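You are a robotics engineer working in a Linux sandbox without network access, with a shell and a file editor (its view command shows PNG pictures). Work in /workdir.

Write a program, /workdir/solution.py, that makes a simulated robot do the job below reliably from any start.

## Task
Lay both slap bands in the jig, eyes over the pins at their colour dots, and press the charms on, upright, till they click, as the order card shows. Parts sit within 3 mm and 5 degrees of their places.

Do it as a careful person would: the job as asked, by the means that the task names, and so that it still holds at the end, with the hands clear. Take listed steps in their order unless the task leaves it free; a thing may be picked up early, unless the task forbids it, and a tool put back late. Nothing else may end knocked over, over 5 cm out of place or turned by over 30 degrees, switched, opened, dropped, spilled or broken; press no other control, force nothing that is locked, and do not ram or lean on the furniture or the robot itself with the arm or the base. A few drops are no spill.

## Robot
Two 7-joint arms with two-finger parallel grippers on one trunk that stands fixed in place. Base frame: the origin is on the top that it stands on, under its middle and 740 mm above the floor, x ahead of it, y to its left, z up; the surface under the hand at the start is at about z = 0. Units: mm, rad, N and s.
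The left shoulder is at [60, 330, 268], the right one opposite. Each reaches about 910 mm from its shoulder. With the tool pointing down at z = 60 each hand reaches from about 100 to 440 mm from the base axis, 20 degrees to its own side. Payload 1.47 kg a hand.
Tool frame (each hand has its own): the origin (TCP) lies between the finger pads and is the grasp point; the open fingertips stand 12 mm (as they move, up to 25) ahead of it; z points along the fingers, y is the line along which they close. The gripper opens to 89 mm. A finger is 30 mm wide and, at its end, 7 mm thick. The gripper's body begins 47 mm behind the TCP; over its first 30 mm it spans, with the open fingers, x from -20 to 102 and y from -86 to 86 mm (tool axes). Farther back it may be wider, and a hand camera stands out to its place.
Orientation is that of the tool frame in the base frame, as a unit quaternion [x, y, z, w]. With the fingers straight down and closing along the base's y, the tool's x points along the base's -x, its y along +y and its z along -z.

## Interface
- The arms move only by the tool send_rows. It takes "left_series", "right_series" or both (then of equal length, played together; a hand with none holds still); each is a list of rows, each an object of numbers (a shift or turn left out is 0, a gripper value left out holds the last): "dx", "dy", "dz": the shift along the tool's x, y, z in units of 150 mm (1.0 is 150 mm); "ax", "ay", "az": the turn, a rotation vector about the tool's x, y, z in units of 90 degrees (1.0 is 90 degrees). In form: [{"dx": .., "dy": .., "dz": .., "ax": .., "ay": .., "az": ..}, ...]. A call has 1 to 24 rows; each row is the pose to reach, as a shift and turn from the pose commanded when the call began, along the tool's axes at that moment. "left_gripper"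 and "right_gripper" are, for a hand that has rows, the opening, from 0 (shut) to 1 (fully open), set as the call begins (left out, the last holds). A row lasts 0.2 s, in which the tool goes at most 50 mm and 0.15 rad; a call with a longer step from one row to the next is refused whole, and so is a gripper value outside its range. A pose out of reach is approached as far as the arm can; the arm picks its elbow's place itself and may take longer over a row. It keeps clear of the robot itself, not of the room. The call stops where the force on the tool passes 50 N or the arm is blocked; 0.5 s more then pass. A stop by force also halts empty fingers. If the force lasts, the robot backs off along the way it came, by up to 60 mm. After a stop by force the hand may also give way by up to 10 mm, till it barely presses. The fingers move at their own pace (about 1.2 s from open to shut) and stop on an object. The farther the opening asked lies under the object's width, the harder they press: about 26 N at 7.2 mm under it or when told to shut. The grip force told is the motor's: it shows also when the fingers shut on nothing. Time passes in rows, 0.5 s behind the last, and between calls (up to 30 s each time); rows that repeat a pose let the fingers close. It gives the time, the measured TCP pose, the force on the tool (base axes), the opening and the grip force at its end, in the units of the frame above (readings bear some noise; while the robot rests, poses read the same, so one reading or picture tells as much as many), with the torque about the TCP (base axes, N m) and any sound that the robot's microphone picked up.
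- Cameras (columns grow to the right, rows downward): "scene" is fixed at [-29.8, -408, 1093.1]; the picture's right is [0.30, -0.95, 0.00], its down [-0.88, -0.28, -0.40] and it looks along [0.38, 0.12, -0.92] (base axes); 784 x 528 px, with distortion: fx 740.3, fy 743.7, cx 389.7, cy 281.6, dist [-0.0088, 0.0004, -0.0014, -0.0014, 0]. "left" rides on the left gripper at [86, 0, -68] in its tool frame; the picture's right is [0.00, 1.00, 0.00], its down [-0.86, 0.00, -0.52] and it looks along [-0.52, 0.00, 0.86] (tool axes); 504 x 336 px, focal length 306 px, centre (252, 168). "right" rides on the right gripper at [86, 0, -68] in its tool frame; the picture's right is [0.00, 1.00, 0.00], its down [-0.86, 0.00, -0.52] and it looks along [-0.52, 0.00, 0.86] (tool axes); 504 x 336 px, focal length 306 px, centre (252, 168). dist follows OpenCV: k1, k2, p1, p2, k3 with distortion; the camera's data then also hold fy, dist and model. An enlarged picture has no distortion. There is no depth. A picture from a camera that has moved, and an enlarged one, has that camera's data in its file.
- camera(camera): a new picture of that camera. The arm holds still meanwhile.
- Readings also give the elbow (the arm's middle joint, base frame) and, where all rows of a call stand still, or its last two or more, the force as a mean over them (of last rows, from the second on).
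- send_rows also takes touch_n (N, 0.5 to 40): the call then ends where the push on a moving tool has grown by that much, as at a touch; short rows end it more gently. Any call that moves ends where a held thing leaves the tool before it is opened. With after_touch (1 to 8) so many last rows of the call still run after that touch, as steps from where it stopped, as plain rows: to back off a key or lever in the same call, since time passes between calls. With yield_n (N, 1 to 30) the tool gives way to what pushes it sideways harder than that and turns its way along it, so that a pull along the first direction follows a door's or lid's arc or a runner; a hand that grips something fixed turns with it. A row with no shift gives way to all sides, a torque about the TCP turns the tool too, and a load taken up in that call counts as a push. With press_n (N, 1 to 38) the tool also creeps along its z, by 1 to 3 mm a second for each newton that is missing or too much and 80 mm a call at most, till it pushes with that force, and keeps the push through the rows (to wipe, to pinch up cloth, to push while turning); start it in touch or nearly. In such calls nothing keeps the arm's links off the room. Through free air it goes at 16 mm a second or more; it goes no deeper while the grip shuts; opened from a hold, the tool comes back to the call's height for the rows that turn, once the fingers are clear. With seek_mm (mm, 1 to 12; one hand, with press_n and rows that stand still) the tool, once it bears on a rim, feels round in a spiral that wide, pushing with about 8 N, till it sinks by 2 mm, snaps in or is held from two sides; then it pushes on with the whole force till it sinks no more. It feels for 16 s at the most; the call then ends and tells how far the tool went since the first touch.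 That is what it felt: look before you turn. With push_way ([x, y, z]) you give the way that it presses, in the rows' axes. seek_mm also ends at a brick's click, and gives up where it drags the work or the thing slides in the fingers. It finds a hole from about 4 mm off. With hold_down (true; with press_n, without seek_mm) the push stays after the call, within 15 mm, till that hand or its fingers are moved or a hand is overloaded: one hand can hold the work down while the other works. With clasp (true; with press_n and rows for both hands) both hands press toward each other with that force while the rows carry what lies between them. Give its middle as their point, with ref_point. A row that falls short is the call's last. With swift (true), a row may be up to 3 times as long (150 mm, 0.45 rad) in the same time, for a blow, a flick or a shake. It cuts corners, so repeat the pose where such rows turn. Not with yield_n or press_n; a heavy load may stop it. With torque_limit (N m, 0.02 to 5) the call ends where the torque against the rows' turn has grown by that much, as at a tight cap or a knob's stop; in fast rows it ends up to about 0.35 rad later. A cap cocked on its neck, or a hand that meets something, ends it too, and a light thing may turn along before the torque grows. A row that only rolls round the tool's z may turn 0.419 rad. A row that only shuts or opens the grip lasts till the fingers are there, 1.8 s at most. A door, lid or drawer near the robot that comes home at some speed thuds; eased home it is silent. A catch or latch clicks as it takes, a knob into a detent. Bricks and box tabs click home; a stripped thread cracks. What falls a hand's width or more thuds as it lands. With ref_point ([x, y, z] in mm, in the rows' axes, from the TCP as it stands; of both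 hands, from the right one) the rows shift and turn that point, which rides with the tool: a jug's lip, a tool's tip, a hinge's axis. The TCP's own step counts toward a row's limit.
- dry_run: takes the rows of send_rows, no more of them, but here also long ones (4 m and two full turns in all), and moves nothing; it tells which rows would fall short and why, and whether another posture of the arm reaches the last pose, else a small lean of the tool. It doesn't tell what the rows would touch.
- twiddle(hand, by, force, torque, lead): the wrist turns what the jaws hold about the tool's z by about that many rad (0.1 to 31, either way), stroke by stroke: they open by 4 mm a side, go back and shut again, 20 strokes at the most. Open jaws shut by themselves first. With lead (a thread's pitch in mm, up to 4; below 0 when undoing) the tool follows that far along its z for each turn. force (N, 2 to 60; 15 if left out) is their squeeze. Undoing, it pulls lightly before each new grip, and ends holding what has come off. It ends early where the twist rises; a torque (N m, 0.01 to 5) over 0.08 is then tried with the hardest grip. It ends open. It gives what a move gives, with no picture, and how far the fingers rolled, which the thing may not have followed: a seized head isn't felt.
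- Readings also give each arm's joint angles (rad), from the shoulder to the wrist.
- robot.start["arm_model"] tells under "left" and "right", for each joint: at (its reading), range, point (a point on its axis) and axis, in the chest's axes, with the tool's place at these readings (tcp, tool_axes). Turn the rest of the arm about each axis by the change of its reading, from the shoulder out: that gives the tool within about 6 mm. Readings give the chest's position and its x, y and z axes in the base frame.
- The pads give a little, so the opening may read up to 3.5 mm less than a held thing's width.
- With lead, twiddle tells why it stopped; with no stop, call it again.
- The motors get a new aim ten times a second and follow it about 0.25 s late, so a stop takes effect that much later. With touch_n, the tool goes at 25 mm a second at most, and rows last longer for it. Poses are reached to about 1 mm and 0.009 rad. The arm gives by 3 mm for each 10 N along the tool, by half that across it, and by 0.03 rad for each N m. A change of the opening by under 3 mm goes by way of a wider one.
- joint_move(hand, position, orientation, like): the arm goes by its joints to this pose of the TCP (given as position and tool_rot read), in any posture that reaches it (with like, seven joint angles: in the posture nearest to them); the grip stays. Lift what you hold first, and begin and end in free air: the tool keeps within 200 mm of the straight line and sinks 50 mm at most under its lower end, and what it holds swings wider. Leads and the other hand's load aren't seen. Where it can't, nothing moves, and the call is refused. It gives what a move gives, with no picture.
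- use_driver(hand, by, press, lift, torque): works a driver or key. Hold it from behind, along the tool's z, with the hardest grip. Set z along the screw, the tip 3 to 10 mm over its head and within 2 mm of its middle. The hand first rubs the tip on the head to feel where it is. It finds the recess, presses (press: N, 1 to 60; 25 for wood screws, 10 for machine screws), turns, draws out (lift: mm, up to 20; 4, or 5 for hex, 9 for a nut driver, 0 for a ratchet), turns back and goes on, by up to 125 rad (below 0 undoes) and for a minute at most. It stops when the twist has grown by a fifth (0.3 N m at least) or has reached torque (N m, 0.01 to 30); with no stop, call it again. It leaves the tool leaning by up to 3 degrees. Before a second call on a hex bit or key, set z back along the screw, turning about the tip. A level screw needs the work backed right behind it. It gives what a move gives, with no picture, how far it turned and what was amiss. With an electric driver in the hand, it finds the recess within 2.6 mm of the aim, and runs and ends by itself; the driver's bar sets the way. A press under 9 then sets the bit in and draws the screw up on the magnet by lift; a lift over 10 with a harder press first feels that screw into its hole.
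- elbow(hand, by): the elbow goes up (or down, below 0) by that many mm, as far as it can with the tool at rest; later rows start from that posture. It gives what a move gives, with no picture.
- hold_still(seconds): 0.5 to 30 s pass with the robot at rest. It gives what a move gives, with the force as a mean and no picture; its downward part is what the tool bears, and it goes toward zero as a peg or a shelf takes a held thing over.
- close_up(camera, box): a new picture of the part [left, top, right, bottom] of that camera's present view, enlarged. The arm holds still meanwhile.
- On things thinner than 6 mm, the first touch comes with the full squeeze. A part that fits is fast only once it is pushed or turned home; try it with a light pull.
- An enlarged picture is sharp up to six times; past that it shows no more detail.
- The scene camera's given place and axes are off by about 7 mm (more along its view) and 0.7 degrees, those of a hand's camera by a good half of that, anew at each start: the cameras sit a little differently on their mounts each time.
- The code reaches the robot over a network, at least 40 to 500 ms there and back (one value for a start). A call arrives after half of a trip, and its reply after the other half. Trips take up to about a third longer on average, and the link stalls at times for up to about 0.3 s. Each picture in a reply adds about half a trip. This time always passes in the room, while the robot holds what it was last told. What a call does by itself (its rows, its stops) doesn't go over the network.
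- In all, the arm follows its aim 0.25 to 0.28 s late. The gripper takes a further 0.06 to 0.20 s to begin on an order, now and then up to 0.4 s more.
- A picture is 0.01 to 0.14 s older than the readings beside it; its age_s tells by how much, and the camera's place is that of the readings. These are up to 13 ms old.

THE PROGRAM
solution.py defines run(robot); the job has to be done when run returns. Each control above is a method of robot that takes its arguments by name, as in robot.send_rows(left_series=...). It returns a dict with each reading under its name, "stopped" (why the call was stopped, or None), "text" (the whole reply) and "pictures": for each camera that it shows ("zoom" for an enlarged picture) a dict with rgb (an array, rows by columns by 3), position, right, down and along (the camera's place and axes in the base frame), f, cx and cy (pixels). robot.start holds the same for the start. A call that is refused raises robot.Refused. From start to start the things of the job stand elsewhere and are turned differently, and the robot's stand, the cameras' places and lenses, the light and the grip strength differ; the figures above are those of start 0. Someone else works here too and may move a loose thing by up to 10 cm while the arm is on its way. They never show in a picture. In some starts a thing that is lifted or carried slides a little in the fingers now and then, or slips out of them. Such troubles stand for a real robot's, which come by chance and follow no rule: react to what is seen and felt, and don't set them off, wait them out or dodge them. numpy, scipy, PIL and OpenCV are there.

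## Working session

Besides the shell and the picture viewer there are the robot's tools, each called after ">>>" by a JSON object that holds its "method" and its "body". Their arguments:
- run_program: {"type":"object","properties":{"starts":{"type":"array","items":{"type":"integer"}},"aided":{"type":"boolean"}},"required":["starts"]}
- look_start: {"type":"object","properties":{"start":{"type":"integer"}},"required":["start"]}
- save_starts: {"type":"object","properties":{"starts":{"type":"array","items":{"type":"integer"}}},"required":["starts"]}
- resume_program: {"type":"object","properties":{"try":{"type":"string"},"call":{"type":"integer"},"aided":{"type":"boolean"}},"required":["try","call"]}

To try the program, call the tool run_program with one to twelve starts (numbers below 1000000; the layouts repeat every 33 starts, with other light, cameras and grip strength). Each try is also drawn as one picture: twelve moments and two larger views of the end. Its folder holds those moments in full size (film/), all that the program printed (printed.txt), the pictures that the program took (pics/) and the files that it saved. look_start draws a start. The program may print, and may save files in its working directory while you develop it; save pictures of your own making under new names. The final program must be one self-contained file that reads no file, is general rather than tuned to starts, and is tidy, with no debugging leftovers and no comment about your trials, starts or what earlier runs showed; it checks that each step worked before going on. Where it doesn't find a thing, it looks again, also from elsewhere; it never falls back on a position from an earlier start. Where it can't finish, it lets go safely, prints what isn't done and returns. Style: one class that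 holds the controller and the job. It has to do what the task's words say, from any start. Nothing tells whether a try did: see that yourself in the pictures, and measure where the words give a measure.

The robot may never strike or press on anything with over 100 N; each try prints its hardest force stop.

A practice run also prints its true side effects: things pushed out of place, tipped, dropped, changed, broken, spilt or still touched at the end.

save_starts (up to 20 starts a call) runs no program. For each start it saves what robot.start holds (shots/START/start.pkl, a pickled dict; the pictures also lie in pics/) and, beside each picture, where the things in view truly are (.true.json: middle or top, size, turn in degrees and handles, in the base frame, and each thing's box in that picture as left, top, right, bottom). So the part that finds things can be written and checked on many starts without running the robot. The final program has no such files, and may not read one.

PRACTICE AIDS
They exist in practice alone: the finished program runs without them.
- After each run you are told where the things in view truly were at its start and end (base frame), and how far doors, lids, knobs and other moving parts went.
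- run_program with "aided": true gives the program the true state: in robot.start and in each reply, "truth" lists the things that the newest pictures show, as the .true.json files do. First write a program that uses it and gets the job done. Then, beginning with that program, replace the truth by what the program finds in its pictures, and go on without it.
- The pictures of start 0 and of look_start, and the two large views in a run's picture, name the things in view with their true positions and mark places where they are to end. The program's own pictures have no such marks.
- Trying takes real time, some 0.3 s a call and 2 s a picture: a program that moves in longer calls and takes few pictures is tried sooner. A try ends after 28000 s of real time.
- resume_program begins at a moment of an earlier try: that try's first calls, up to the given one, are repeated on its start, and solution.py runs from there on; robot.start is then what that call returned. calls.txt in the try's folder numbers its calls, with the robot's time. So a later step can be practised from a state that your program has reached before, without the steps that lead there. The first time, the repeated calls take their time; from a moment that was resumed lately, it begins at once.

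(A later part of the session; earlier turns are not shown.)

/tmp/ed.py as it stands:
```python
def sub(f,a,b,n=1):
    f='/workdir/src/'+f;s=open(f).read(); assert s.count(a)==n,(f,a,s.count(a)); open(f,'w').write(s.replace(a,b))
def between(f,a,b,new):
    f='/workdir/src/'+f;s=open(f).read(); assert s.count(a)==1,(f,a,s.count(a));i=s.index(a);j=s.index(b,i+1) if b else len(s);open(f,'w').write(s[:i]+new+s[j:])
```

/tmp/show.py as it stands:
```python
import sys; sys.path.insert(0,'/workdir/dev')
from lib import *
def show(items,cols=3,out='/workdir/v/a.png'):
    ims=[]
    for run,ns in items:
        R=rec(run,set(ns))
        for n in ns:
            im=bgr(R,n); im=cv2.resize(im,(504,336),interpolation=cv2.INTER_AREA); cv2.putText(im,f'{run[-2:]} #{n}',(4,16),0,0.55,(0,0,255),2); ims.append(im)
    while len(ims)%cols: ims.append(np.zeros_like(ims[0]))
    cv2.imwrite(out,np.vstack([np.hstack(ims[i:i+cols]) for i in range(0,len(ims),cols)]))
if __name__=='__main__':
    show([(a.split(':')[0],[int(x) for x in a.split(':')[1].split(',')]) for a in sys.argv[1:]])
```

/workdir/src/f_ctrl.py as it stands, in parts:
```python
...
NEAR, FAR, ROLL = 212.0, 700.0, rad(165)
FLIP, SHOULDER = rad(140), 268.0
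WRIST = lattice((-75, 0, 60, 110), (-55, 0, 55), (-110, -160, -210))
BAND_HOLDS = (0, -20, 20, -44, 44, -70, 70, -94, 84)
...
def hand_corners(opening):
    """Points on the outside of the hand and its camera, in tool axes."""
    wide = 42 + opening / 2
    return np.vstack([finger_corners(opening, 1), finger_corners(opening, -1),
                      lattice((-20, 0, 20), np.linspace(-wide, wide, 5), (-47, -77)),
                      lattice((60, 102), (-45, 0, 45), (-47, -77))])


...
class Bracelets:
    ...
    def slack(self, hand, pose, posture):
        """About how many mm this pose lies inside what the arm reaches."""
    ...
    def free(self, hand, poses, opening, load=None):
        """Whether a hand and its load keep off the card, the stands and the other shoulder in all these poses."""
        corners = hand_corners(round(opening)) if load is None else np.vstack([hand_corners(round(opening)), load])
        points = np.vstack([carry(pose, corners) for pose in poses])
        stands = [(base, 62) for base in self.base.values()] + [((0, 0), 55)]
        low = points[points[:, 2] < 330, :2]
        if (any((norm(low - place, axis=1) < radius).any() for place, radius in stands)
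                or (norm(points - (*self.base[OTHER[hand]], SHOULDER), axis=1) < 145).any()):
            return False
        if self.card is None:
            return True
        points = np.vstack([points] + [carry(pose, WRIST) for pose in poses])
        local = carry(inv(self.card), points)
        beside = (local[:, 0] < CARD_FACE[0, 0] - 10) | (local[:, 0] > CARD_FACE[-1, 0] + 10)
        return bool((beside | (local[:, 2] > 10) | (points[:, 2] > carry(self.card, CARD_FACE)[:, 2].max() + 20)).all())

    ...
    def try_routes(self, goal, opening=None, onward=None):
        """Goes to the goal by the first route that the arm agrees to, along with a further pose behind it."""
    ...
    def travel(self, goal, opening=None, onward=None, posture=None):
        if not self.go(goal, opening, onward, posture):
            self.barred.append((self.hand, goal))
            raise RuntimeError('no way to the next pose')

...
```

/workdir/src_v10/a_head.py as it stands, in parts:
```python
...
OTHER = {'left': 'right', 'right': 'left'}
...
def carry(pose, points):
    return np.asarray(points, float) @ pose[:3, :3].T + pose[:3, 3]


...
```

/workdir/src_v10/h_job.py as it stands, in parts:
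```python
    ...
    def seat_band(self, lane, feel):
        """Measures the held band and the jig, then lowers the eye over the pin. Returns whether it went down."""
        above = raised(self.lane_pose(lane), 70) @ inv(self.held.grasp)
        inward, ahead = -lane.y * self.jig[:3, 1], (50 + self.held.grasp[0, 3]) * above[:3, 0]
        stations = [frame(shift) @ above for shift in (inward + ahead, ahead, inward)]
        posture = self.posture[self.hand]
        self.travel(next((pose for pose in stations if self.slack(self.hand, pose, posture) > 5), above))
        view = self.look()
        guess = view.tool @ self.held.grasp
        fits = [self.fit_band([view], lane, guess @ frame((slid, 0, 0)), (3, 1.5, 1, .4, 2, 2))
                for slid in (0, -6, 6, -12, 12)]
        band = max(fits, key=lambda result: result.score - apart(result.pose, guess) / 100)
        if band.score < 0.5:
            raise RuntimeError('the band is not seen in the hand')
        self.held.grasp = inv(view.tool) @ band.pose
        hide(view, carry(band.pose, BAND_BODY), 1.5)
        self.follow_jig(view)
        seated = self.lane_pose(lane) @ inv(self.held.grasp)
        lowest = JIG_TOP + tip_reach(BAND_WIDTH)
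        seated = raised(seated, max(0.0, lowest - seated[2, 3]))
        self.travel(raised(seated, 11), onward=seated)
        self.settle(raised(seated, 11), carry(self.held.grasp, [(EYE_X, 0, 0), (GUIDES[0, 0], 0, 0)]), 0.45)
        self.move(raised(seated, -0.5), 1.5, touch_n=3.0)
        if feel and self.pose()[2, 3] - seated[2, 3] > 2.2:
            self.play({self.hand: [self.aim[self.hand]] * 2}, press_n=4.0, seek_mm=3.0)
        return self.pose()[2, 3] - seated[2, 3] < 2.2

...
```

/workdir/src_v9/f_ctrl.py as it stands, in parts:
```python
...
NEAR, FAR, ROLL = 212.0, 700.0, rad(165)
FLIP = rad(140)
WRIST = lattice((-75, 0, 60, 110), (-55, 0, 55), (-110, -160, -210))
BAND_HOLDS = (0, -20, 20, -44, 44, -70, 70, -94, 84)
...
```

```bash
cd /tmp; python3 - <<'EOF'
from ed import *
between('f_ctrl.py','''        """Whether a hand and its load keep off''','''        if self.card is None:''','''        """Whether a hand and its load keep off the card, the stands and the other arm in all these poses."""
        corners = hand_corners(round(opening)) if load is None else np.vstack([hand_corners(round(opening)), load])
        points = np.vstack([carry(pose, corners) for pose in poses])
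        low, high = points[points[:, 2] < 330, :2], points[points[:, 2] > 230, :2]
        pillars = [(low, base, 62) for base in self.base.values()]
        pillars += [(low, (0, 0), 55), (high, self.base[OTHER[hand]], 145)]
        if any((norm(places - axis, axis=1) < radius).any() for places, axis, radius in pillars):
            return False
''')
sub('f_ctrl.py','FLIP, SHOULDER = rad(140), 268.0\n','FLIP = rad(140)\n')
sub('h_job.py','''        posture = self.posture[self.hand]
        self.travel(next((pose for pose in stations if self.slack(self.hand, pose, posture) > 5), above))
''','''        if not any(self.slack(self.hand, pose, self.posture[self.hand]) > 5 and self.try_routes(pose)
                   for pose in stations):
            self.travel(above)
''')
EOF
cd /workdir; f(){ sed -n "$2,$3p" runs/034_start$1/log.txt | grep -v "  fit \| refit\|pic " | cut -c1-${4:-200}; echo ...; }; grep -n "Setback" runs/034_start246/log.txt | cut -c1-80; grep -n "came down on" -B7 runs/034_start246/log.txt | grep "plan_charm\|touch_n\|   charm\|FALLEN" | cut -c1-170
```

```text
455:Setback: the thing slipped out of the fingers
478:Setback: what seemed a fallen charm is none
519:Setback: the fingers came down on something
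535:Setback: the fingers came down on something
552:Setback: the fingers came down on something
568:Setback: the fingers came down on something
585:Setback: the fingers came down on something
601:Setback: the fingers came down on something
620:Setback: the fingers came down on something
636:Setback: the fingers came down on something
656:Setback: the charm has turned in the fingers
1200:Setback: the fingers came down on something
1223:Setback: the fingers came down on something
1242:Setback: the fingers came down on something
1259:Setback: the fingers came down on something
1270:Setback: no hand can take this charm to its stud
514-   charm 2 440.4 -78.9 12.0 y-143.45 t0.0 s0.995 k1.038 [-0.05  0.03]
515-   plan_charm d2 right p0 cost0.9 slot10 444.8 -76.8 28.4 y21.55 t0.0 > 290.8 253.3 51.4 y0.72 t0.0 cpu0.0
517-#419 t570.2 bring_charm/take R6 [445.7, -76.0, 31.7] F[0.3, -0.3, 0.6] w32.3 {'touch_n': 5.0} ["stopped in row 6 (right hand): the force on the tool changed by as muc
530-   charm 2 441.1 -78.9 12.5 y-143.52 t0.0 s0.995 k1.032 [-0.05  0.03]
531-   plan_charm d2 right p0 cost0.7 RELAY 446.6 -78.8 28.4 y0.00 t0.0 > 432.5 119.4 28.3 y50.35 t0.0 cpu0.2
533-#432 t584.1 bring_charm/take R6 [445.7, -79.3, 31.7] F[-0.3, -1.0, 0.3] w31.8 {'touch_n': 5.0} ["stopped in row 6 (right hand): the force on the tool changed by as mu
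546-   charm 2 440.6 -78.6 11.4 y-143.55 t0.0 s0.994 k1.037 [-0.07 -0.03]
547-   plan_charm d2 right p0 cost17.7 RELAY 444.9 -74.2 28.4 y45.00 t0.0 > 432.5 119.4 28.3 y50.35 t0.0 cpu0.1
550-#446 t599.0 bring_charm/take R6 [444.9, -73.1, 31.8] F[-0.8, -0.4, 0.8] w32.4 {'touch_n': 5.0} ["stopped in row 5 (right hand): the force on the tool changed by as mu
563-   charm 2 440.8 -79.5 12.3 y-143.41 t0.0 s0.996 k1.032 [-0.02  0.04]
564-   plan_charm d2 right p0 cost23.7 RELAY 445.6 -82.5 28.4 y-30.00 t0.0 > 432.5 119.4 28.3 y50.35 t0.0 cpu0.1
566-#459 t613.4 bring_charm/take R6 [445.4, -81.1, 31.7] F[0.4, -0.5, 0.8] w32.0 {'touch_n': 5.0} ["stopped in row 6 (right hand): the force on the tool changed by as muc
579-   charm 2 440.3 -78.1 12.4 y-143.54 t0.0 s0.995 k1.033 [-0.06 -0.13]
580-   plan_charm d2 right p0 cost47.7 RELAY 441.8 -72.7 28.4 y75.00 t0.0 > 432.5 119.4 28.3 y50.35 t0.0 cpu0.1
583-#473 t630.0 bring_charm/take R6 [442.5, -72.0, 31.7] F[-0.9, 0.5, -0.2] w32.2 {'touch_n': 5.0} ["stopped in row 6 (right hand): the force on the tool changed by as mu
596-   charm 2 439.9 -78.5 11.2 y-143.67 t0.0 s0.994 k1.037 [ 0.03 -0.14]
597-   plan_charm d2 right p0 cost72.7 RELAY 443.7 -85.1 28.4 y120.00 t0.0 > 423.5 108.6 28.3 y50.35 t0.0 cpu0.1
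599-#486 t644.4 bring_charm/take R6 [444.4, -84.5, 31.7] F[0.3, 0.7, -0.2] w31.7 {'touch_n': 5.0} ["stopped in row 6 (right hand): the force on the tool changed by as muc
615-   charm 2 440.6 -78.5 11.4 y-143.54 t0.0 s0.994 k1.038 [-0.05 -0.07]
616-   plan_charm d2 right p0 cost68.7 RELAY 435.2 -83.9 28.4 y45.00 t0.0 > 423.5 108.6 28.3 y50.35 t0.0 cpu0.1
618-#501 t663.2 bring_charm/take R7 [435.5, -84.1, 31.8] F[0.9, 0.1, 1.0] w31.4 {'touch_n': 5.0} ["stopped in row 7 (right hand): the force on the tool changed by as much
631-   charm 2 440.8 -78.9 12.0 y-143.44 t0.0 s0.994 k1.037 [-0.02  0.03]
632-   plan_charm d2 right p0 cost73.7 RELAY 433.1 -76.9 28.4 y-15.00 t0.0 > 423.5 108.6 28.3 y50.35 t0.0 cpu0.1
634-#514 t677.6 bring_charm/take R6 [433.3, -76.6, 31.8] F[0.2, 0.1, 0.2] w31.6 {'touch_n': 5.0} ["stopped in row 6 (right hand): the force on the tool changed by as much
1193-   charm 2 440.3 -79.4 11.5 y-143.58 t0.0 s0.994 k1.038 [0.02 0.01]
1194-   plan_charm d2 right p0 cost87.7 RELAY 433.0 -80.7 28.4 y15.00 t0.0 > 423.5 108.6 28.3 y50.35 t0.0 cpu0.1
1196-   plan_charm d2 right p0 cost87.7 RELAY 433.0 -80.7 28.4 y15.00 t0.0 > 423.5 108.6 28.3 y50.35 t0.0 cpu0.1
1198-#864 t1125.0 bring_charm/take R6 [433.2, -78.8, 31.9] F[0.6, -0.5, 1.5] w31.7 {'touch_n': 5.0} ["stopped in row 6 (right hand): the force on the tool changed by as m
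1217-   charm 2 440.5 -79.1 11.6 y-143.56 t0.0 s0.994 k1.037 [0.03 0.02]
1218-   plan_charm d2 right p0 cost91.7 RELAY 438.1 -71.8 28.4 y-75.00 t0.0 > 423.5 108.6 28.3 y50.35 t0.0 cpu0.1
1221-#883 t1147.1 bring_charm/take R6 [438.3, -71.2, 31.8] F[-0.1, 0.3, 1.2] w32.0 {'touch_n': 5.0} ["stopped in row 6 (right hand): the force on the tool changed by as m
1237-   charm 2 440.2 -78.9 11.7 y-143.51 t0.0 s0.994 k1.037 [0.02 0.03]
1238-   plan_charm d2 right p0 cost93.7 RELAY 434.6 -73.5 28.4 y-45.00 t0.0 > 423.5 108.6 28.3 y50.35 t0.0 cpu0.1
1240-#899 t1163.2 bring_charm/take R6 [434.7, -73.7, 31.8] F[0.4, -0.1, 0.9] w32.0 {'touch_n': 5.0} ["stopped in row 6 (right hand): the force on the tool changed by as m
1254-   charm 2 440.5 -77.8 12.2 y-143.56 t0.0 s0.995 k1.032 [-0.04 -0.14]
1255-   plan_charm d2 right p0 cost101.7 RELAY 438.4 -85.6 28.4 y75.00 t0.0 > 423.5 108.6 28.3 y50.35 t0.0 cpu0.1
1257-#913 t1181.7 bring_charm/take R6 [438.3, -85.1, 31.8] F[-0.2, 0.7, 0.5] w31.5 {'touch_n': 5.0} ["stopped in row 6 (right hand): the force on the tool changed by as m
```

```bash
cd /workdir; sed -n 511,514p runs/034_start246/log.txt | cut -c1-140; sed -n 1259,1290p runs/034_start246/log.txt | grep -v "  fit \| refit\|pic " | cut -c1-170; n=$(sed -n 513p runs/034_start246/log.txt | sed 's/#\([0-9]*\).*/\1/'); python3 /tmp/show.py 034_start246:$n
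```

```text
   plan_charm d2 right p0 cost0.7 RELAY 445.9 -77.6 29.4 y3.47 t0.0 > 432.5 119.4 28.4 y50.35 t0.0 cpu0.2
#416 t565.8 hover/travel R8 [446.5, -78.2, 98.5] F[0.7, 0.2, -0.3] w32.3 {'gripper': 0.36} 
#417 pic bring_charm/measure_charm right [174, 109, 342, 221]
   charm 2 440.4 -78.9 12.0 y-143.45 t0.0 s0.995 k1.038 [-0.05  0.03]
Setback: the fingers came down on something
#915 t1184.1 recover/rise R3 [438.9, -85.4, 101.4] F[0.3, -0.7, 0.2] w31.5  
#917 t1186.2 search/look_down_on R5 [440.7, -27.3, 251.7] F[0.8, -0.5, 0.7] w88.9 {'gripper': 1.0} 
   charm 2 440.0 -78.2 11.3 y-143.58 t0.0 s0.995 k1.035 [-0.03 -0.13]
Setback: no hand can take this charm to its stud
   plan_charm d2 right p0 cost0.7 RELAY 446.7 -76.1 29.7 y16.59 t0.0 > 432.5 119.4 28.4 y50.35 t0.0 cpu0.1
#926 t1193.5 hover/travel R10 [445.5, -76.4, 99.9] F[-0.9, -0.2, 0.9] w32.1 {'gripper': 0.36} 
   charm 2 440.8 -78.6 12.0 y-143.50 t0.0 s0.995 k1.037 [-0.08  0.02]
   plan_charm d2 right p0 cost1.7 RELAY 446.4 -77.2 28.4 y15.00 t0.0 > 432.5 119.4 28.3 y50.35 t0.0 cpu0.1
#928 t1195.6 bring_charm/take R3 [446.3, -76.8, 42.4] F[0.0, -0.1, -0.7] w31.5 {'gripper': 0.36} 
#929 t1197.6 bring_charm/take R6 [446.9, -77.0, 29.5] F[0.6, -0.2, 0.8] w31.5 {'touch_n': 5.0} 
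#930 t1198.8 bring_charm/take R2 [446.1, -77.6, 28.4] F[0.0, -0.3, 0.0] w31.5 {'touch_n': 5.0} 
#931 t1200.9 take/grip R1 [446.1, -77.5, 28.4] F[0.2, 0.4, 0.6] w19.8 {'gripper': 0.13} 
#933 t1204.1 set_down/travel R11 [432.7, 117.8, 48.6] F[-0.4, 0.2, -0.1] w19.8  
#934 t1206.5 bring_charm/set_down R8 [432.2, 121.3, 29.0] F[-0.2, -0.1, 0.9] w19.8 {'touch_n': 3.0} 
#935 t1207.9 let_go/grip R1 [432.2, 121.4, 29.2] F[0.9, 0.5, -0.2] w32.1 {'gripper': 0.36} 
#936 t1210.2 set_down/let_go R4 [433.1, 121.2, 48.8] F[-0.1, -0.5, -0.7] w32.1  
   plan_charm d2 right p0 cost0.0 slot10 427.9 116.2 28.4 y72.37 t0.0 > 285.0 253.7 51.4 y15.69 t0.0 cpu0.0
#938 t1212.5 hover/travel R6 [427.0, 115.7, 99.2] F[0.6, 0.6, 0.9] w32.1 {'gripper': 0.36} 
   charm 2 428.6 116.9 10.9 y-108.03 t0.0 s0.994 k1.038 [-0.02 -0.11]
   plan_charm d2 right p0 cost0.0 slot10 428.5 116.4 28.4 y71.97 t0.0 > 285.0 253.7 51.4 y15.69 t0.0 cpu0.0
#940 t1214.5 bring_charm/take R3 [426.8, 116.7, 42.3] F[1.0, 1.1, -0.6] w32.1 {'gripper': 0.36} 
#941 t1216.5 bring_charm/take R6 [429.1, 116.5, 28.8] F[-0.1, -0.9, -0.9] w32.1 {'touch_n': 5.0} 
```

View /workdir/v/a.png

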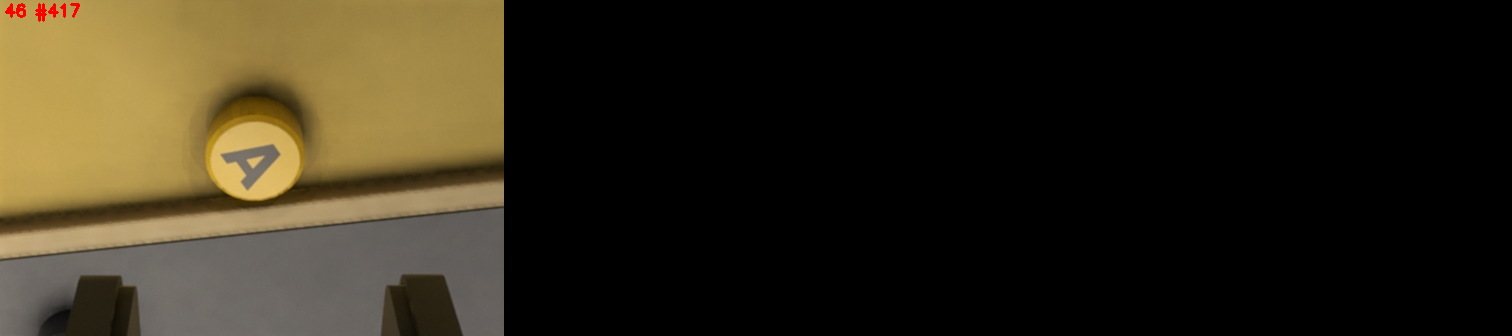

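```bash
cd /workdir; ls; wc -l src/*; cat /tmp/ed.py; cat dev/build.sh
```

```text
dev
pics
plot_layouts.py
runs
shots
solution.py
src
src_v1
src_v10
src_v2
src_v3
src_v4
src_v5
src_v5b
src_v6
src_v7
src_v8
src_v9
start0
v
   145 src/a_head.py
   167 src/b_vision.py
   127 src/c_survey.py
   123 src/d_card.py
   200 src/e_charm.py
   353 src/f_ctrl.py
   250 src/g_find.py
   633 src/h_job.py
  1998 total
def sub(f,a,b,n=1):
    f='/workdir/src/'+f;s=open(f).read(); assert s.count(a)==n,(f,a,s.count(a)); open(f,'w').write(s.replace(a,b))
def between(f,a,b,new):
    f='/workdir/src/'+f;s=open(f).read(); assert s.count(a)==1,(f,a,s.count(a));i=s.index(a);j=s.index(b,i+1) if b else len(s);open(f,'w').write(s[:i]+new+s[j:])
#!/bin/bash
cd /workdir; cat src/[a-h]_*.py > solution.py
[ "$1" = final ] || cat dev/tail.py >> solution.py
python3 -c "import ast;ast.parse(open('solution.py').read())" && wc -l solution.py
```

```bash
cd /workdir; cat src/h_job.py
```

```text
    # ------------------------------------------------------------ taking and leaving things

    def plans(self, hand, grasp, release, opening, cost, **more):
        """Yields the plan to carry a thing between these tool poses, if the hand can do so."""
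        posture = self.posture_for(hand, grasp, release)
        if all(self.within(hand, pose, opening, posture) for pose in (grasp, release)):
            tight = max(0.0, 1 - min(self.slack(hand, pose, posture) for pose in (grasp, release)) / 15)
            yield Thing(hand=hand, grasp=grasp, release=release, opening=opening, posture=posture,
                        cost=cost + tight + 0.8 * abs(posture), **more)

    def choose(self, plans):
        def cost(plan):
            poses = self.pose(plan.hand), plan.grasp, plan.release
            rolls = [self.roll(plan.hand, pose, plan.posture) for pose in poses]
            return plan.cost + 0.2 * np.abs(np.diff(rolls)).sum() + 0.6 * (plan.hand != self.hand)

        return min(plans, key=cost, default=None)

    def hover(self, plan, height=HOVER):
        self.use(plan.hand)
        self.travel(raised(plan.grasp, height - plan.grasp[2, 3]), plan.opening, plan.grasp, plan.posture)

    def take(self, thing, points, grasp, opening, width, shortfall=2.2):
        """Comes down on a thing, to the grasp or a touch at most this far above it, and shuts the fingers."""
        self.move(raised(grasp, 14), 30, opening=opening)
        self.settle(raised(grasp, 14), [(0, 0, 0)], 1.2)
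        for _ in range(3):
            if not self.move(grasp, 3, touch_n=5.0) or abs(self.pose()[2, 3] - grasp[2, 3]) < 1.0:
                break
        blocked = self.now['stopped'] and self.pose()[2, 3] - grasp[2, 3] > shortfall
        if not blocked:
            self.grip(width - 8)
        if blocked or abs(self.opening() - width + 0.5) > 3:
            self.barred += [(hand, grasp @ level((0, 0, 0), turn)) for hand, turn in product(SIDE, (0, np.pi))]
            self.leads.append(thing)
            self.grip(opening)
            raise RuntimeError('the fingers came down on something' if blocked else 'the thing is not in the fingers')
        self.held = Thing(grasp=inv(self.pose()) @ thing, points=points, width=width, opening=opening)
        self.held.grasp[1, 3] = 0

    def let_go(self):
        opening, self.held = self.held.opening, None
        self.grip(opening)
        self.move(raised(self.aim[self.hand], 20), 10)

    def free_places(self, held, hand, near, pitch=0.0):
        """Tool poses that set a held thing down on bare table, those near this point first."""
        places = MAP[::13, ::13].reshape(-1, 2)
        places = places[on_map(self.room, places) > 38]
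        others = np.reshape([charm.pose[:2, 3] for charm in self.charms + self.fallen], (-1, 2))
        load = carry(held.grasp, held.points)
        lowest = carry(tool((0, 0, 0), 0, pitch), np.vstack([load, finger_corners(held.width, 1)]))[:, 2].min()
        for place in places[np.argsort(norm(places - near[:2], axis=1))]:
            if (norm(others - place, axis=1) > 50).all() and not self.over_jig((*place, 0), 42):
                for roll in rad([120, -120, 90, -90, 150, -150] if pitch else [0, 60, -60, 120, -120]):
                    pose = tool((0, 0, 0.5 - lowest), self.bearing(hand, frame((*place, 0))) + roll, pitch)
                    pose[:2, 3] = place - carry(pose, load.mean(0))[:2]
                    body = carry(pose, np.vstack([hand_corners(held.opening), WRIST]))
                    if (on_map(self.room, carry(pose, load)).min() > 10
                            and on_map(self.room, body[body[:, 2] < 45]).min() > 0
                            and self.within(hand, pose, held.opening, 0, load)):
                        yield pose

    def set_down(self, release):
        """Puts the held thing on the table and returns where it was left."""
        self.travel(raised(release, 22), onward=release)
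        self.move(raised(release, -0.5), 3, touch_n=3.0)
        if self.pose()[2, 3] - release[2, 3] > 8.5:
            self.room = np.minimum(self.room, norm(MAP - release[:2, 3], axis=2))
            raise RuntimeError('the place was not free')
        left = self.pose() @ self.held.grasp
        self.let_go()
        return level((*left[:2, 3], 0), heading(left))

    def put_aside(self, near):
        """Leaves the held thing on a free place near this point, to be looked for there."""
        release = next(self.free_places(self.held, self.hand, near), None)
        if release is None:
            raise LookupError('no free place is left on the table')
        self.leads.append(self.set_down(release))

    def recover(self):
        """Leaves the working hand empty and off the work after a step has failed."""
        for attempt in range(5):
            try:
                if self.held and attempt < 3:
                    self.put_aside(self.pose()[:3, 3])
                elif self.held:
                    self.leads.append(self.pose())
                    self.move(raised(self.pose(), 20 - self.pose()[2, 3]), 3, touch_n=3.0)
                    self.let_go()
                self.rise(HOVER)
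                return
            except Exception as trouble:
                print('While recovering:', trouble)

    # ------------------------------------------------------------ bands

    @staticmethod
    def band_hold(band, x, yaw):
        """The tool pose, in a band's frame, that takes it by its edges; the fingertips pass it where they can."""
        backed = abs(abs(x) - RIDGE_X) < 22 or min(abs(band[2, 3] - BAND_THICK - floor) for floor in (0, JIG_TOP)) < 1.5
        return tool((x, 0, tip_reach(BAND_WIDTH) - BAND_THICK - (0.9 if backed else 2.3)), yaw)

    def band_plans(self, band, goal):
        for hand, x, yaw in product(SIDE, BAND_HOLDS, (0, np.pi)):
            hold = self.band_hold(band, x, yaw)
            cost = abs(x) / 50 + 0.3 * (x * np.cos(yaw) > 0) + 0.8 * (abs(abs(x) - RIDGE_X) < 22)
            yield from self.plans(hand, band @ hold, goal @ hold, BAND_OPENING, cost, x=x, yaw=yaw)

    def lay_band(self, lane):
        """Finds a lane's band, takes it by its edges and lays it, or else brings it to a handier place."""
        band, lane.band = self.find_band(lane) if lane.band is None else lane.band, None
        if tilt(band) > np.pi / 2:
            self.turn_band(band)
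            return
        band = level(band[:3, 3], heading(band)) if abs(band[2, 0]) < rad(2) and tilt(band) < LEANING else band
        direct = self.choose(self.band_plans(band, self.lane_pose(lane)))
        plan = direct or self.choose(self.band_plans(band, band))
        if plan is None:
            raise LookupError('no hand reaches the band')
        self.hover(plan, 120)
        view = self.look()
        found = self.fit_band([view], lane, band, (2, 2, 1.5, .5, .5, 1))
        if found.score < 0.5 or apart(found.pose, band) > 5:
            self.leads.append(band)
            raise RuntimeError('the band is no longer where it was seen')
        floors = [JIG_TOP] if self.over_jig(found.pose[:3, 3]) else [0.0, REST_TOP]
        band = laid_flat(view, found.pose, np.add(floors, BAND_THICK))
        self.take(band, BAND_BODY, band @ self.band_hold(band, plan.x, plan.yaw), BAND_OPENING, BAND_WIDTH)
        if not direct:
            setter = min(SIDE, key=lambda hand: norm(self.spoke(hand, self.lane_pose(lane))))
            self.put_aside(self.workplace(setter))
            return
        if not any(self.seat_band(lane, feel) for feel in (False, False, True, True)):
            raise RuntimeError('the band did not go down over its pin')
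        lane.laid = True
        self.let_go()

    def turn_band(self, band):
        """Turns over a band that has fallen on its face: one hand lifts it and the other lays it down."""
        back = level(carry(band, (0, 0, -BAND_THICK)), heading(band)) @ frame(turn=(0, -np.arcsin(band[2, 0]), 0))
        plan = self.choose(plan for hand, x, yaw in product(SIDE, BAND_HOLDS, (0, np.pi))
                           for pose in [back @ tool((x, 0, tip_reach(BAND_WIDTH) - 12), yaw)]
                           for plan in self.plans(hand, pose, pose, BAND_OPENING, abs(x) / 50))
        if plan is None:
            raise LookupError('no hand reaches the fallen band')
        self.hover(plan)
        self.take(back, BAND_BODY, plan.grasp, BAND_OPENING, BAND_WIDTH, 7.5)
        self.hand_over()
        self.put_aside(self.workplace(self.hand))

    def hand_over(self):
        """Holds the band upright between the arms, where the other hand takes it from its other face."""
        giver, held = self.hand, self.held
        offset = np.copysign(56.0, held.grasp[0, 3])
        waiting = {hand: tool((350, side * 170, 220), -side * np.pi / 2) for hand, side in SIDE.items()}
        giving = tool((350, SIDE[giver] * 20, 220 - offset / 2), heading(waiting[giver]), np.pi / 2)
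        taking = giving @ frame((offset, 0, held.grasp[2, 3] - 6.5 + tip_reach(BAND_WIDTH)), (np.pi, 0, 0))
        self.travel(waiting[giver], posture=0)
        self.travel(giving)
        with self.other_hand():
            self.travel(waiting[self.hand], BAND_OPENING, posture=0)
            self.travel(taking @ frame((0, 0, -60)))
            self.move(taking @ frame((0, 0, -20)), 20)
            self.settle(taking @ frame((0, 0, -20)), [(0, 0, 0)], 1.2)
            if self.move(taking, 4, touch_n=4.0):
                self.grip(BAND_WIDTH - 8)
        if abs(self.opening(OTHER[giver]) - BAND_WIDTH) < 3.5:
            self.hand, held.grasp = OTHER[giver], inv(self.pose(OTHER[giver])) @ self.pose() @ held.grasp
        with self.other_hand():
            self.grip(BAND_OPENING)
            self.move(self.aim[self.hand] @ frame((0, 0, -70)), 20)
            self.move(waiting[self.hand])
            self.park(self.hand)
        self.move(waiting[self.hand])
        if self.hand == giver:
            raise RuntimeError('the other hand did not get hold of the band')

    def seat_band(self, lane, feel):
        """Measures the held band and the jig, then lowers the eye over the pin. Returns whether it went down."""
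        above = raised(self.lane_pose(lane), 70) @ inv(self.held.grasp)
        inward, ahead = -lane.y * self.jig[:3, 1], (50 + self.held.grasp[0, 3]) * above[:3, 0]
        stations = [frame(shift) @ above for shift in (inward + ahead, ahead, inward)]
        if not any(self.slack(self.hand, pose, self.posture[self.hand]) > 5 and self.try_routes(pose)
                   for pose in stations):
            self.travel(above)
        view = self.look()
        guess = view.tool @ self.held.grasp
        fits = [self.fit_band([view], lane, guess @ frame((slid, 0, 0)), (3, 1.5, 1, .4, 2, 2))
                for slid in (0, -6, 6, -12, 12)]
        band = max(fits, key=lambda result: result.score - apart(result.pose, guess) / 100)
        if band.score < 0.5:
            raise RuntimeError('the band is not seen in the hand')
        self.held.grasp = inv(view.tool) @ band.pose
        hide(view, carry(band.pose, BAND_BODY), 1.5)
        self.follow_jig(view)
        seated = self.lane_pose(lane) @ inv(self.held.grasp)
        lowest = JIG_TOP + tip_reach(BAND_WIDTH)
        seated = raised(seated, max(0.0, lowest - seated[2, 3]))
        self.travel(raised(seated, 11), onward=seated)
        self.settle(raised(seated, 11), carry(self.held.grasp, [(EYE_X, 0, 0), (GUIDES[0, 0], 0, 0)]), 0.45)
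        self.move(raised(seated, -0.5), 1.5, touch_n=3.0)
        if feel and self.pose()[2, 3] - seated[2, 3] > 2.2:
            self.play({self.hand: [self.aim[self.hand]] * 2}, press_n=4.0, seek_mm=3.0)
        return self.pose()[2, 3] - seated[2, 3] < 2.2

    def check_band(self, lane):
        """Looks from both sides whether a band and its charms lie right; where the band does not, notes how it lies."""
        views, verdicts, ends = [], [], np.array([(EYE_X, 0, 0), (GUIDES[0, 0], 0, 0)])
        filled = [slot for slot in self.slots if slot.lane is lane and slot.charm]
        for side in (1, -1):
            across = heading(self.jig) + side * np.pi / 2
            views.append(self.look_down_on(self.lane_pose(lane)[:3, 3], 220, across, 2 * np.pi, 0.0))
            self.follow_jig(views[-1])
            found = self.laid_band(views[-1], lane, 0.7)
            misses = np.abs(carry(inv(self.lane_pose(lane)) @ found.pose, ends) - ends)
            verdicts.append(found.agree[0] > 0.6 and max(end_marks(found)) >= 5
                            and (misses < (2.0, 2.0, 3.5 if filled else 2.2)).all())
        turns = [self.measure_on_stud(slot, self.slot_pose(slot)) for slot in filled]
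        for slot, askew in zip(filled, turns):
            slot.done = slot.done and askew is not None and abs(askew) < rad(3.5)
        lane.laid = lane.done = all(verdicts) or bool(filled) and (any(verdicts) or None not in turns)
        if not lane.done:
            found = self.fit_band(views, lane, self.lane_pose(lane), (4, 4, 3, 2, 2, 2), (7, 5, 3, 2, 1, 0.7))
            if found.score > 0.6 and min(end_marks(found)) >= 5:
                lane.band = found.pose
            else:
                self.leads.append(self.lane_pose(lane))

    # ------------------------------------------------------------ bringing charms

    def jig_points(self, near):
        """Points (x, y, top) of the jig and of all that stands on it round a place, but for a stud right there."""
        points = [lattice(np.linspace(-140, 140, 71), np.linspace(-75, 75, 31), [0])]
        points += [guide + lattice((-4, 0, 4), (-3.5, 3.5), [4]) for guide in GUIDES]
        for lane in self.lanes:
            points += [lattice(np.arange(-114, 115, 4), lane.y + np.array([-12, 0, 12]), [BAND_THICK])]
            points += [disc_points((EYE_X, lane.y), 8.0, [2.5])]
        for slot in self.slots:
            if apart(self.slot_pose(slot), near) > 8:
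                top, radii = (BAND_THICK + CHARM_THICK, (5, 10)) if slot.charm else (BAND_THICK + 5, [3])
                points.append(disc_points((slot.x, slot.lane.y), top, radii))
        points = carry(self.jig, np.vstack(points))
        return points[norm(points[:, :2] - near[:2, 3], axis=1) < 45]

    def obstacles(self, charm):
        gaps = norm(self.spots[:, :2] - charm.pose[:2, 3], axis=1)
        others = [disc_points(place, BOARD_TOP + CHARM_THICK) for place in self.spots[(gaps > 20) & (gaps < 60)]]
        return np.vstack([charm.clutter, self.jig_points(charm.pose)] + others)

    @staticmethod
    def charm_grasp(charm, yaw, offset=0.0, pitch=0.0):
        """The tool pose that takes a charm at this pose with this yaw, the charm this far off the pads' middle."""
        middle = carry(charm, CHARM_MIDDLE)
        tips = middle[2] - 2.0 if tilt(charm) < LEANING else max(middle[2] - 2.0, BOARD_TOP + 1.5)
        return tool((*middle[:2], tips + 8 * abs(pitch)), yaw, pitch) @ frame((-offset, 0, -tip_reach(CHARM_WIDTH)))

    def holds(self, slot):
< truncated lines 261-339 >
...bs(lean) + norm(shift) / 8)

    def rake(self, charm):
        """Draws a charm that the fingers cannot get round into the open, with the fingertips on its top."""
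        top = np.r_[carry(charm.pose, CHARM_MIDDLE)[:2], carry(charm.pose, CHARM_BODY)[:, 2].max()]
        stroke = max(ring(0, 0, 0, 40), key=lambda way: on_map(self.room, [top + way / 2, top + way]).sum())
        plan = None if self.over_jig(top) else self.choose(self.rake_plans(top, stroke))
        if plan is None:
            raise LookupError('no hand gets at the charm')
        self.hover(plan)
        self.forget(charm)
        self.leads.append(plan.release)
        self.move(plan.grasp, 30)
        self.settle(plan.grasp, [(0, 0, 0)], 1.2)
        self.move(raised(plan.grasp, -22), 2, touch_n=3.0)
        self.move(frame(stroke) @ self.aim[self.hand], 2.5, press_n=3.0, push_way=(-plan.grasp[2, :3]).tolist())
        self.rise(HOVER)

    def bring_charm(self, charm, slots):
        """Sets a charm on one of these studs, by way of a free place if need be."""
        looks = 0
        for _ in range(10):
            plan = self.plan_charm(charm, slots)
            if not plan:
                self.rake(charm)
                raise RuntimeError('a charm had to be drawn into the open first')
            there = apart(self.pose(), plan.grasp) < 30 and norm(turn_between(self.pose(), plan.grasp)) < 0.6
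            if looks and there and plan.hand == self.hand and plan.posture == self.posture[self.hand]:
                self.forget(charm)
                self.take(charm.pose, CHARM_BODY, plan.grasp, CHARM_OPENING, CHARM_WIDTH)
                if plan.slot:
                    self.seat_charm(charm, plan)
                    return
                charm, looks = self.charm_at(charm.design, self.set_down(plan.release)), 0
                self.charms.append(charm)
                continue
            self.hover(plan)
            if looks < 2:
                self.forget(charm)
                expected, charm, looks = charm.pose, self.measure_charm(charm.design, charm.pose[:3, 3]), looks + 1
                if charm is None:
                    self.leads.append(expected)
                    raise RuntimeError('a charm is no longer where it was seen')
                for slot in self.slots:
                    if slot.design is charm.design and not slot.charm and apart(self.slot_pose(slot), charm.pose) < 2.5:
                        slot.charm = charm
                        return
                self.charms.append(charm)
        raise RuntimeError('the charm could not be brought into a good grasp')

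    def tip_plans(self, charm):
        """Ways to take a fallen charm and let it go on a free place, tipped toward lying face up."""
        obstacles, middle, lean = self.obstacles(charm), carry(charm.pose, CHARM_MIDDLE), tilt(charm.pose)
        if lean > np.pi - LEANING:
            turns, pitches, bite = np.arange(0, 360, 30), (-13, 64), (3, 0.2)
        elif lean > rad(120):
            turns, pitches, bite = (0, 180), (0, 60), (4, 1.5)
        else:
            turns, pitches, bite = (0, 180), (0, 50), (5, 4.0)
        for hand, turn in product(SIDE, turns):
            grasp = tool(middle, facing(charm.pose) + rad(turn), rad(pitches[0]))
            grasp = grasp @ frame((bite[0], 0, bite[1] - tip_reach(CHARM_WIDTH)))
            cost = underfoot(grasp, obstacles) / 3 + 6 * (len(turns) == 2 and turn > 0)
            if self.within(hand, grasp, CHARM_OPENING, self.posture_for(hand, grasp)):
                releases = self.free_places(self.would_hold(grasp, charm), hand, self.workplace(hand), rad(pitches[1]))
                for release in islice(releases, 12):
                    yield from self.plans(hand, grasp, release, CHARM_OPENING, cost)

    def right_charm(self, charm):
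        """Looks from two sides at a charm that has fallen on its edge or its face, and tips it on by a quarter turn."""
        if norm((card_foot(self.card) - carry(charm.pose, CHARM_MIDDLE))[:, :2], axis=1).min() < 14:
            self.rake(charm)
            return
        views, ahead = [], facing(charm.pose)
        for turn in (0, np.pi):
            middle = carry(charm.pose, CHARM_MIDDLE)
            top = self.look_down_on(middle, 190, ahead + turn, 2 * np.pi, rad(-10))
            views.append(self.look(middle, 3.0))
        charm.pose = find_fallen(views, middle)
        if charm.pose is None:
            raise RuntimeError('what seemed a fallen charm is none')
        lift = min(CHARM_LEVELS - CHARM_THICK - carry(charm.pose, CHARM_BODY)[:, 2].min(), key=abs)
        charm.pose = raised(charm.pose, lift * (abs(lift) < 3.4))
        charm.clutter = self.clutter(top, charm.pose)
        plan = self.choose(self.tip_plans(charm))
        if plan is None:
            self.rake(charm)
            return
        self.hover(plan)
        self.forget(charm)
        self.take(charm.pose, CHARM_BODY, plan.grasp, CHARM_OPENING, CHARM_WIDTH)
        self.leads.append(self.set_down(plan.release))

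    # ------------------------------------------------------------ putting charms on

    def find_stud(self, slot, held=None):
        """The pose in which this stud's charm is to end, from a picture of its band under the hand."""
        view = self.look()
        if held is not None:
            hide(view, carry(held, CHARM_BODY))
        found = self.laid_band(view, slot.lane)
        seat = level(carry(found.pose, (slot.x, 0, CHARM_THICK)), heading(found.pose))
        if found.agree[0] < 0.6 or found.score < 0.3 or apart(seat, self.slot_pose(slot)) > 4:
            slot.lane.done = False
            raise RuntimeError('the band is not seen in its place')
        self.note_jig(frame(0.5 * (seat - self.slot_pose(slot))[:3, 3]) @ self.jig)
        return seat

    @staticmethod
    def askew(design, pose, seat):
        return wrap(heading(pose) - heading(seat), 2 * np.pi / design.folds)

    def measure_held(self, charm):
        """Measures how the charm sits in the fingers; if it has slid, its height and lean are left free."""
        guess = self.pose() @ self.held.grasp
        view = self.look(guess[:3, 3], 4.0)
        found = refit(view, charm, guess, (1.5, 1.5, .1, .5, .5, 4), (2.0, 1.2, 0.7, 0.5, 0.4))
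        if not found.sure or found.score < 0.7 or apart(found.pose, guess) > 1.8:
            guesses = [frame(view.tool[:3, :3] @ slid) @ guess for slid in lattice((-4, 0, 4), [0], (0, 3))]
            found = max((refit(view, charm, pose, (3, 3, 3, 8, 8, 8)) for pose in guesses),
                        key=lambda result: result.score)
        if not found.sure or tilt(found.pose) > LEANING:
            raise RuntimeError('the charm has shifted in the fingers')
        self.held.grasp = inv(view.tool) @ found.pose
        return found.pose

    def seat_charm(self, charm, plan):
        """Lowers the held charm onto its stud, upright, and lets go of it."""
        seated, self.stud = plan.release, plan.slot
        self.stud.clicked = False
        for _ in range(3):
            self.travel(raised(seated, 48), onward=seated)
            held = self.measure_held(charm)
            seat = self.find_stud(self.stud, held)
            charm.pose = level(seat[:3, 3], heading(held) - self.askew(charm.design, held, seat))
            seated = charm.pose @ inv(self.held.grasp)
            if underfoot(seated, self.jig_points(seat), 0.0):
                raise RuntimeError('the charm has turned in the fingers')
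            self.move(raised(seated, 8), 15)
            self.settle(raised(seated, 8), [self.held.grasp[:3, 3]], 0.5)
            self.move(raised(seated, -0.5), 1.2, touch_n=4.0)
            if not self.stud.clicked and self.pose()[2, 3] - seated[2, 3] > 2.5:
                self.play({self.hand: [self.aim[self.hand]] * 2}, press_n=6.0, seek_mm=3.0)
            if self.stud.clicked or self.pose()[2, 3] - seated[2, 3] < 2.5:
                self.stud.charm = charm
                self.let_go()
                return
        raise RuntimeError('the charm did not go down over its stud')

    def measure_on_stud(self, slot, seat):
        """By how much the charm on this stud stands askew, or None if it is not seen there."""
        charm, view = slot.charm, self.look(seat[:3, 3], 4.0)
        guesses = [level(seat[:3, 3], heading(charm.pose) + turn) for turn in rad([0, 12, -12, 24, -24, 36, -36])]
        found = max((refit(view, charm, pose, (2, 2, .3, .5, .5, 8)) for pose in guesses),
                    key=lambda result: result.likeness + result.score)
        if not found.sure or apart(found.pose, seat) > 3:
            return None
        flat = level(found.pose[:3, 3], heading(found.pose))
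        flat = flat @ upright(view, flat @ charm.printed, charm.design)
        charm.pose = level((*flat[:2, 3], seat[2, 3]), heading(flat))
        return self.askew(charm.design, flat, seat)

    def twist(self, charm, hold, by):
        """Turns a charm on its stud."""
        start, end = (self.charm_grasp(charm.pose, heading(hold.grasp) + side * by / 2, hold.offset)
                      for side in (-1, 1))
        self.take(charm.pose, CHARM_BODY, start, CHARM_OPENING, CHARM_WIDTH)
        self.move(end @ inv(start) @ self.aim[self.hand], torque_limit=0.3)
        charm.pose = level(charm.pose[:3, 3], heading(charm.pose) + by)
        self.let_go()

    def press(self, charm, hold, force):
        """Presses a charm down with the shut fingertips."""
        touching = tool(charm.pose[:3, 3], heading(hold.grasp)) @ frame((-0.4 * hold.offset, 0, -tip_reach(0)))
        self.move(raised(touching, 12), 15, opening=0.0)
        self.move(raised(touching, 3), 5)
        self.move(raised(touching, -force / 2.2), 1.5, touch_n=force)
        self.move(raised(self.aim[self.hand], 12), 6)

    def fasten(self, slot):
        """Sees to it that the charm on this stud stands upright and has clicked."""
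        pushes, self.stud = list(PUSHES), slot
        for _ in range(8):
            hold = self.choose(self.holds(slot))
            if hold is None:
                raise LookupError('no hand reaches the charm on its stud')
            self.hover(hold, hold.grasp[2, 3] + 48)
            askew = self.measure_on_stud(slot, self.find_stud(slot))
            if askew is None:
                slot.charm = None
                self.leads.append(self.slot_pose(slot))
                raise RuntimeError('the charm is not seen on its stud')
            if abs(askew) > rad(2.6 if slot.clicked and not slot.design.round else 2.0):
                self.twist(slot.charm, hold, -np.clip(askew, -rad(24), rad(24)))
            elif slot.clicked:
                slot.done, slot.failures = True, 0
                return
            elif pushes:
                self.press(slot.charm, hold, pushes.pop(0))
            else:
                break
        raise RuntimeError('the charm would not stand upright' if slot.clicked else 'the charm did not click')

    def next_charm(self, slots):
        """Deals with a charm that the order still needs: first one astray on the jig, then those for cramped studs."""
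        def room(slot):
            return min(NEAR, *(norm(self.spoke(hand, self.slot_pose(slot))) for hand in SIDE))

        def rank(charm):
            return (not self.over_jig(charm.pose[:3, 3]),
                    min(room(slot) for slot in slots if slot.design is charm.design),
                    norm(self.spoke(self.hand, charm.pose)) > FAR,
                    apart(charm.pose, self.jig))

        charm = min((c for c in self.charms if any(slot.design is c.design for slot in slots)), key=rank, default=None)
        if self.fallen and self.tips < 2 * ATTEMPTS and (charm is None or self.over_jig(self.fallen[-1].pose[:3, 3])):
            self.tips += 1
            self.right_charm(self.fallen.pop())
            return
        if charm is None:
            self.survey(for_charms=True)
            for slot in slots:
                slot.failures += 2 * all(other.design is not slot.design for other in self.charms)
            return
        slots = [slot for slot in slots if slot.design is charm.design]
        for slot in slots:
            slot.failures += 1
        self.bring_charm(charm, [slot for slot in slots if room(slot) == min(map(room, slots))])
        for slot in slots:
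            slot.failures = 0

    # ------------------------------------------------------------ the whole job

    def step(self):
        """Does the next thing that is missing. Returns False when nothing is left that can be done."""
        lanes = [lane for lane in self.lanes if not lane.done and (lane.laid or lane.failures < ATTEMPTS)]
        slots = [slot for slot in self.slots if slot.lane.done and not slot.done and slot.failures < ATTEMPTS]
        loose = [slot for slot in slots if slot.charm]
        if not self.jig_known:
            self.find_jig()
        elif not self.slots:
            self.read_card()
        elif len(self.calibrated) < 2:
            self.calibrate(min(set(SIDE) - self.calibrated, key=lambda hand: hand != self.hand))
        elif self.table is None:
            self.map_table()
        elif lanes:
            lanes[0].failures += not lanes[0].laid
            (self.check_band if lanes[0].laid else self.lay_band)(lanes[0])
        elif loose:
            loose[0].failures += 2
            self.fasten(loose[0])
        elif slots and self.leads:
            self.search(self.leads.pop()[:3, 3])
        elif slots:
            self.next_charm(slots)
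        elif not self.reviewed:
            self.reviewed = True
            for part in self.lanes + self.slots:
                part.failures = 0
            for lane in self.lanes:
                lane.done = False
        else:
            return False
        return True

    def run(self):
        setbacks = record = 0
        while setbacks < 20:
            try:
                if not self.step():
                    break
            except Exception as trouble:
                print('Setback:', trouble)
                setbacks += 1
                self.recover()
                if isinstance(trouble, LookupError):
                    self.barred.clear()
            progress = sum(part.done for part in self.lanes + self.slots)
            if progress > record:
                setbacks, record = 0, progress
        for hand in SIDE:
            try:
                self.park(hand)
            except Exception as trouble:
                print('While parking:', trouble)
        missing = [] if self.slots else ['reading the order card']
        missing += [f'band {index + 1}' for index, lane in enumerate(self.lanes) if not lane.done]
        missing += [f'charm {index % 7 + 1} of band {index // 7 + 1}'
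                    for index, slot in enumerate(self.slots) if not slot.done]
        print('Not done: ' + ', '.join(missing) if missing else 'Both bands are laid and all charms are on.')


def run(robot):
    Bracelets(robot).run()
```

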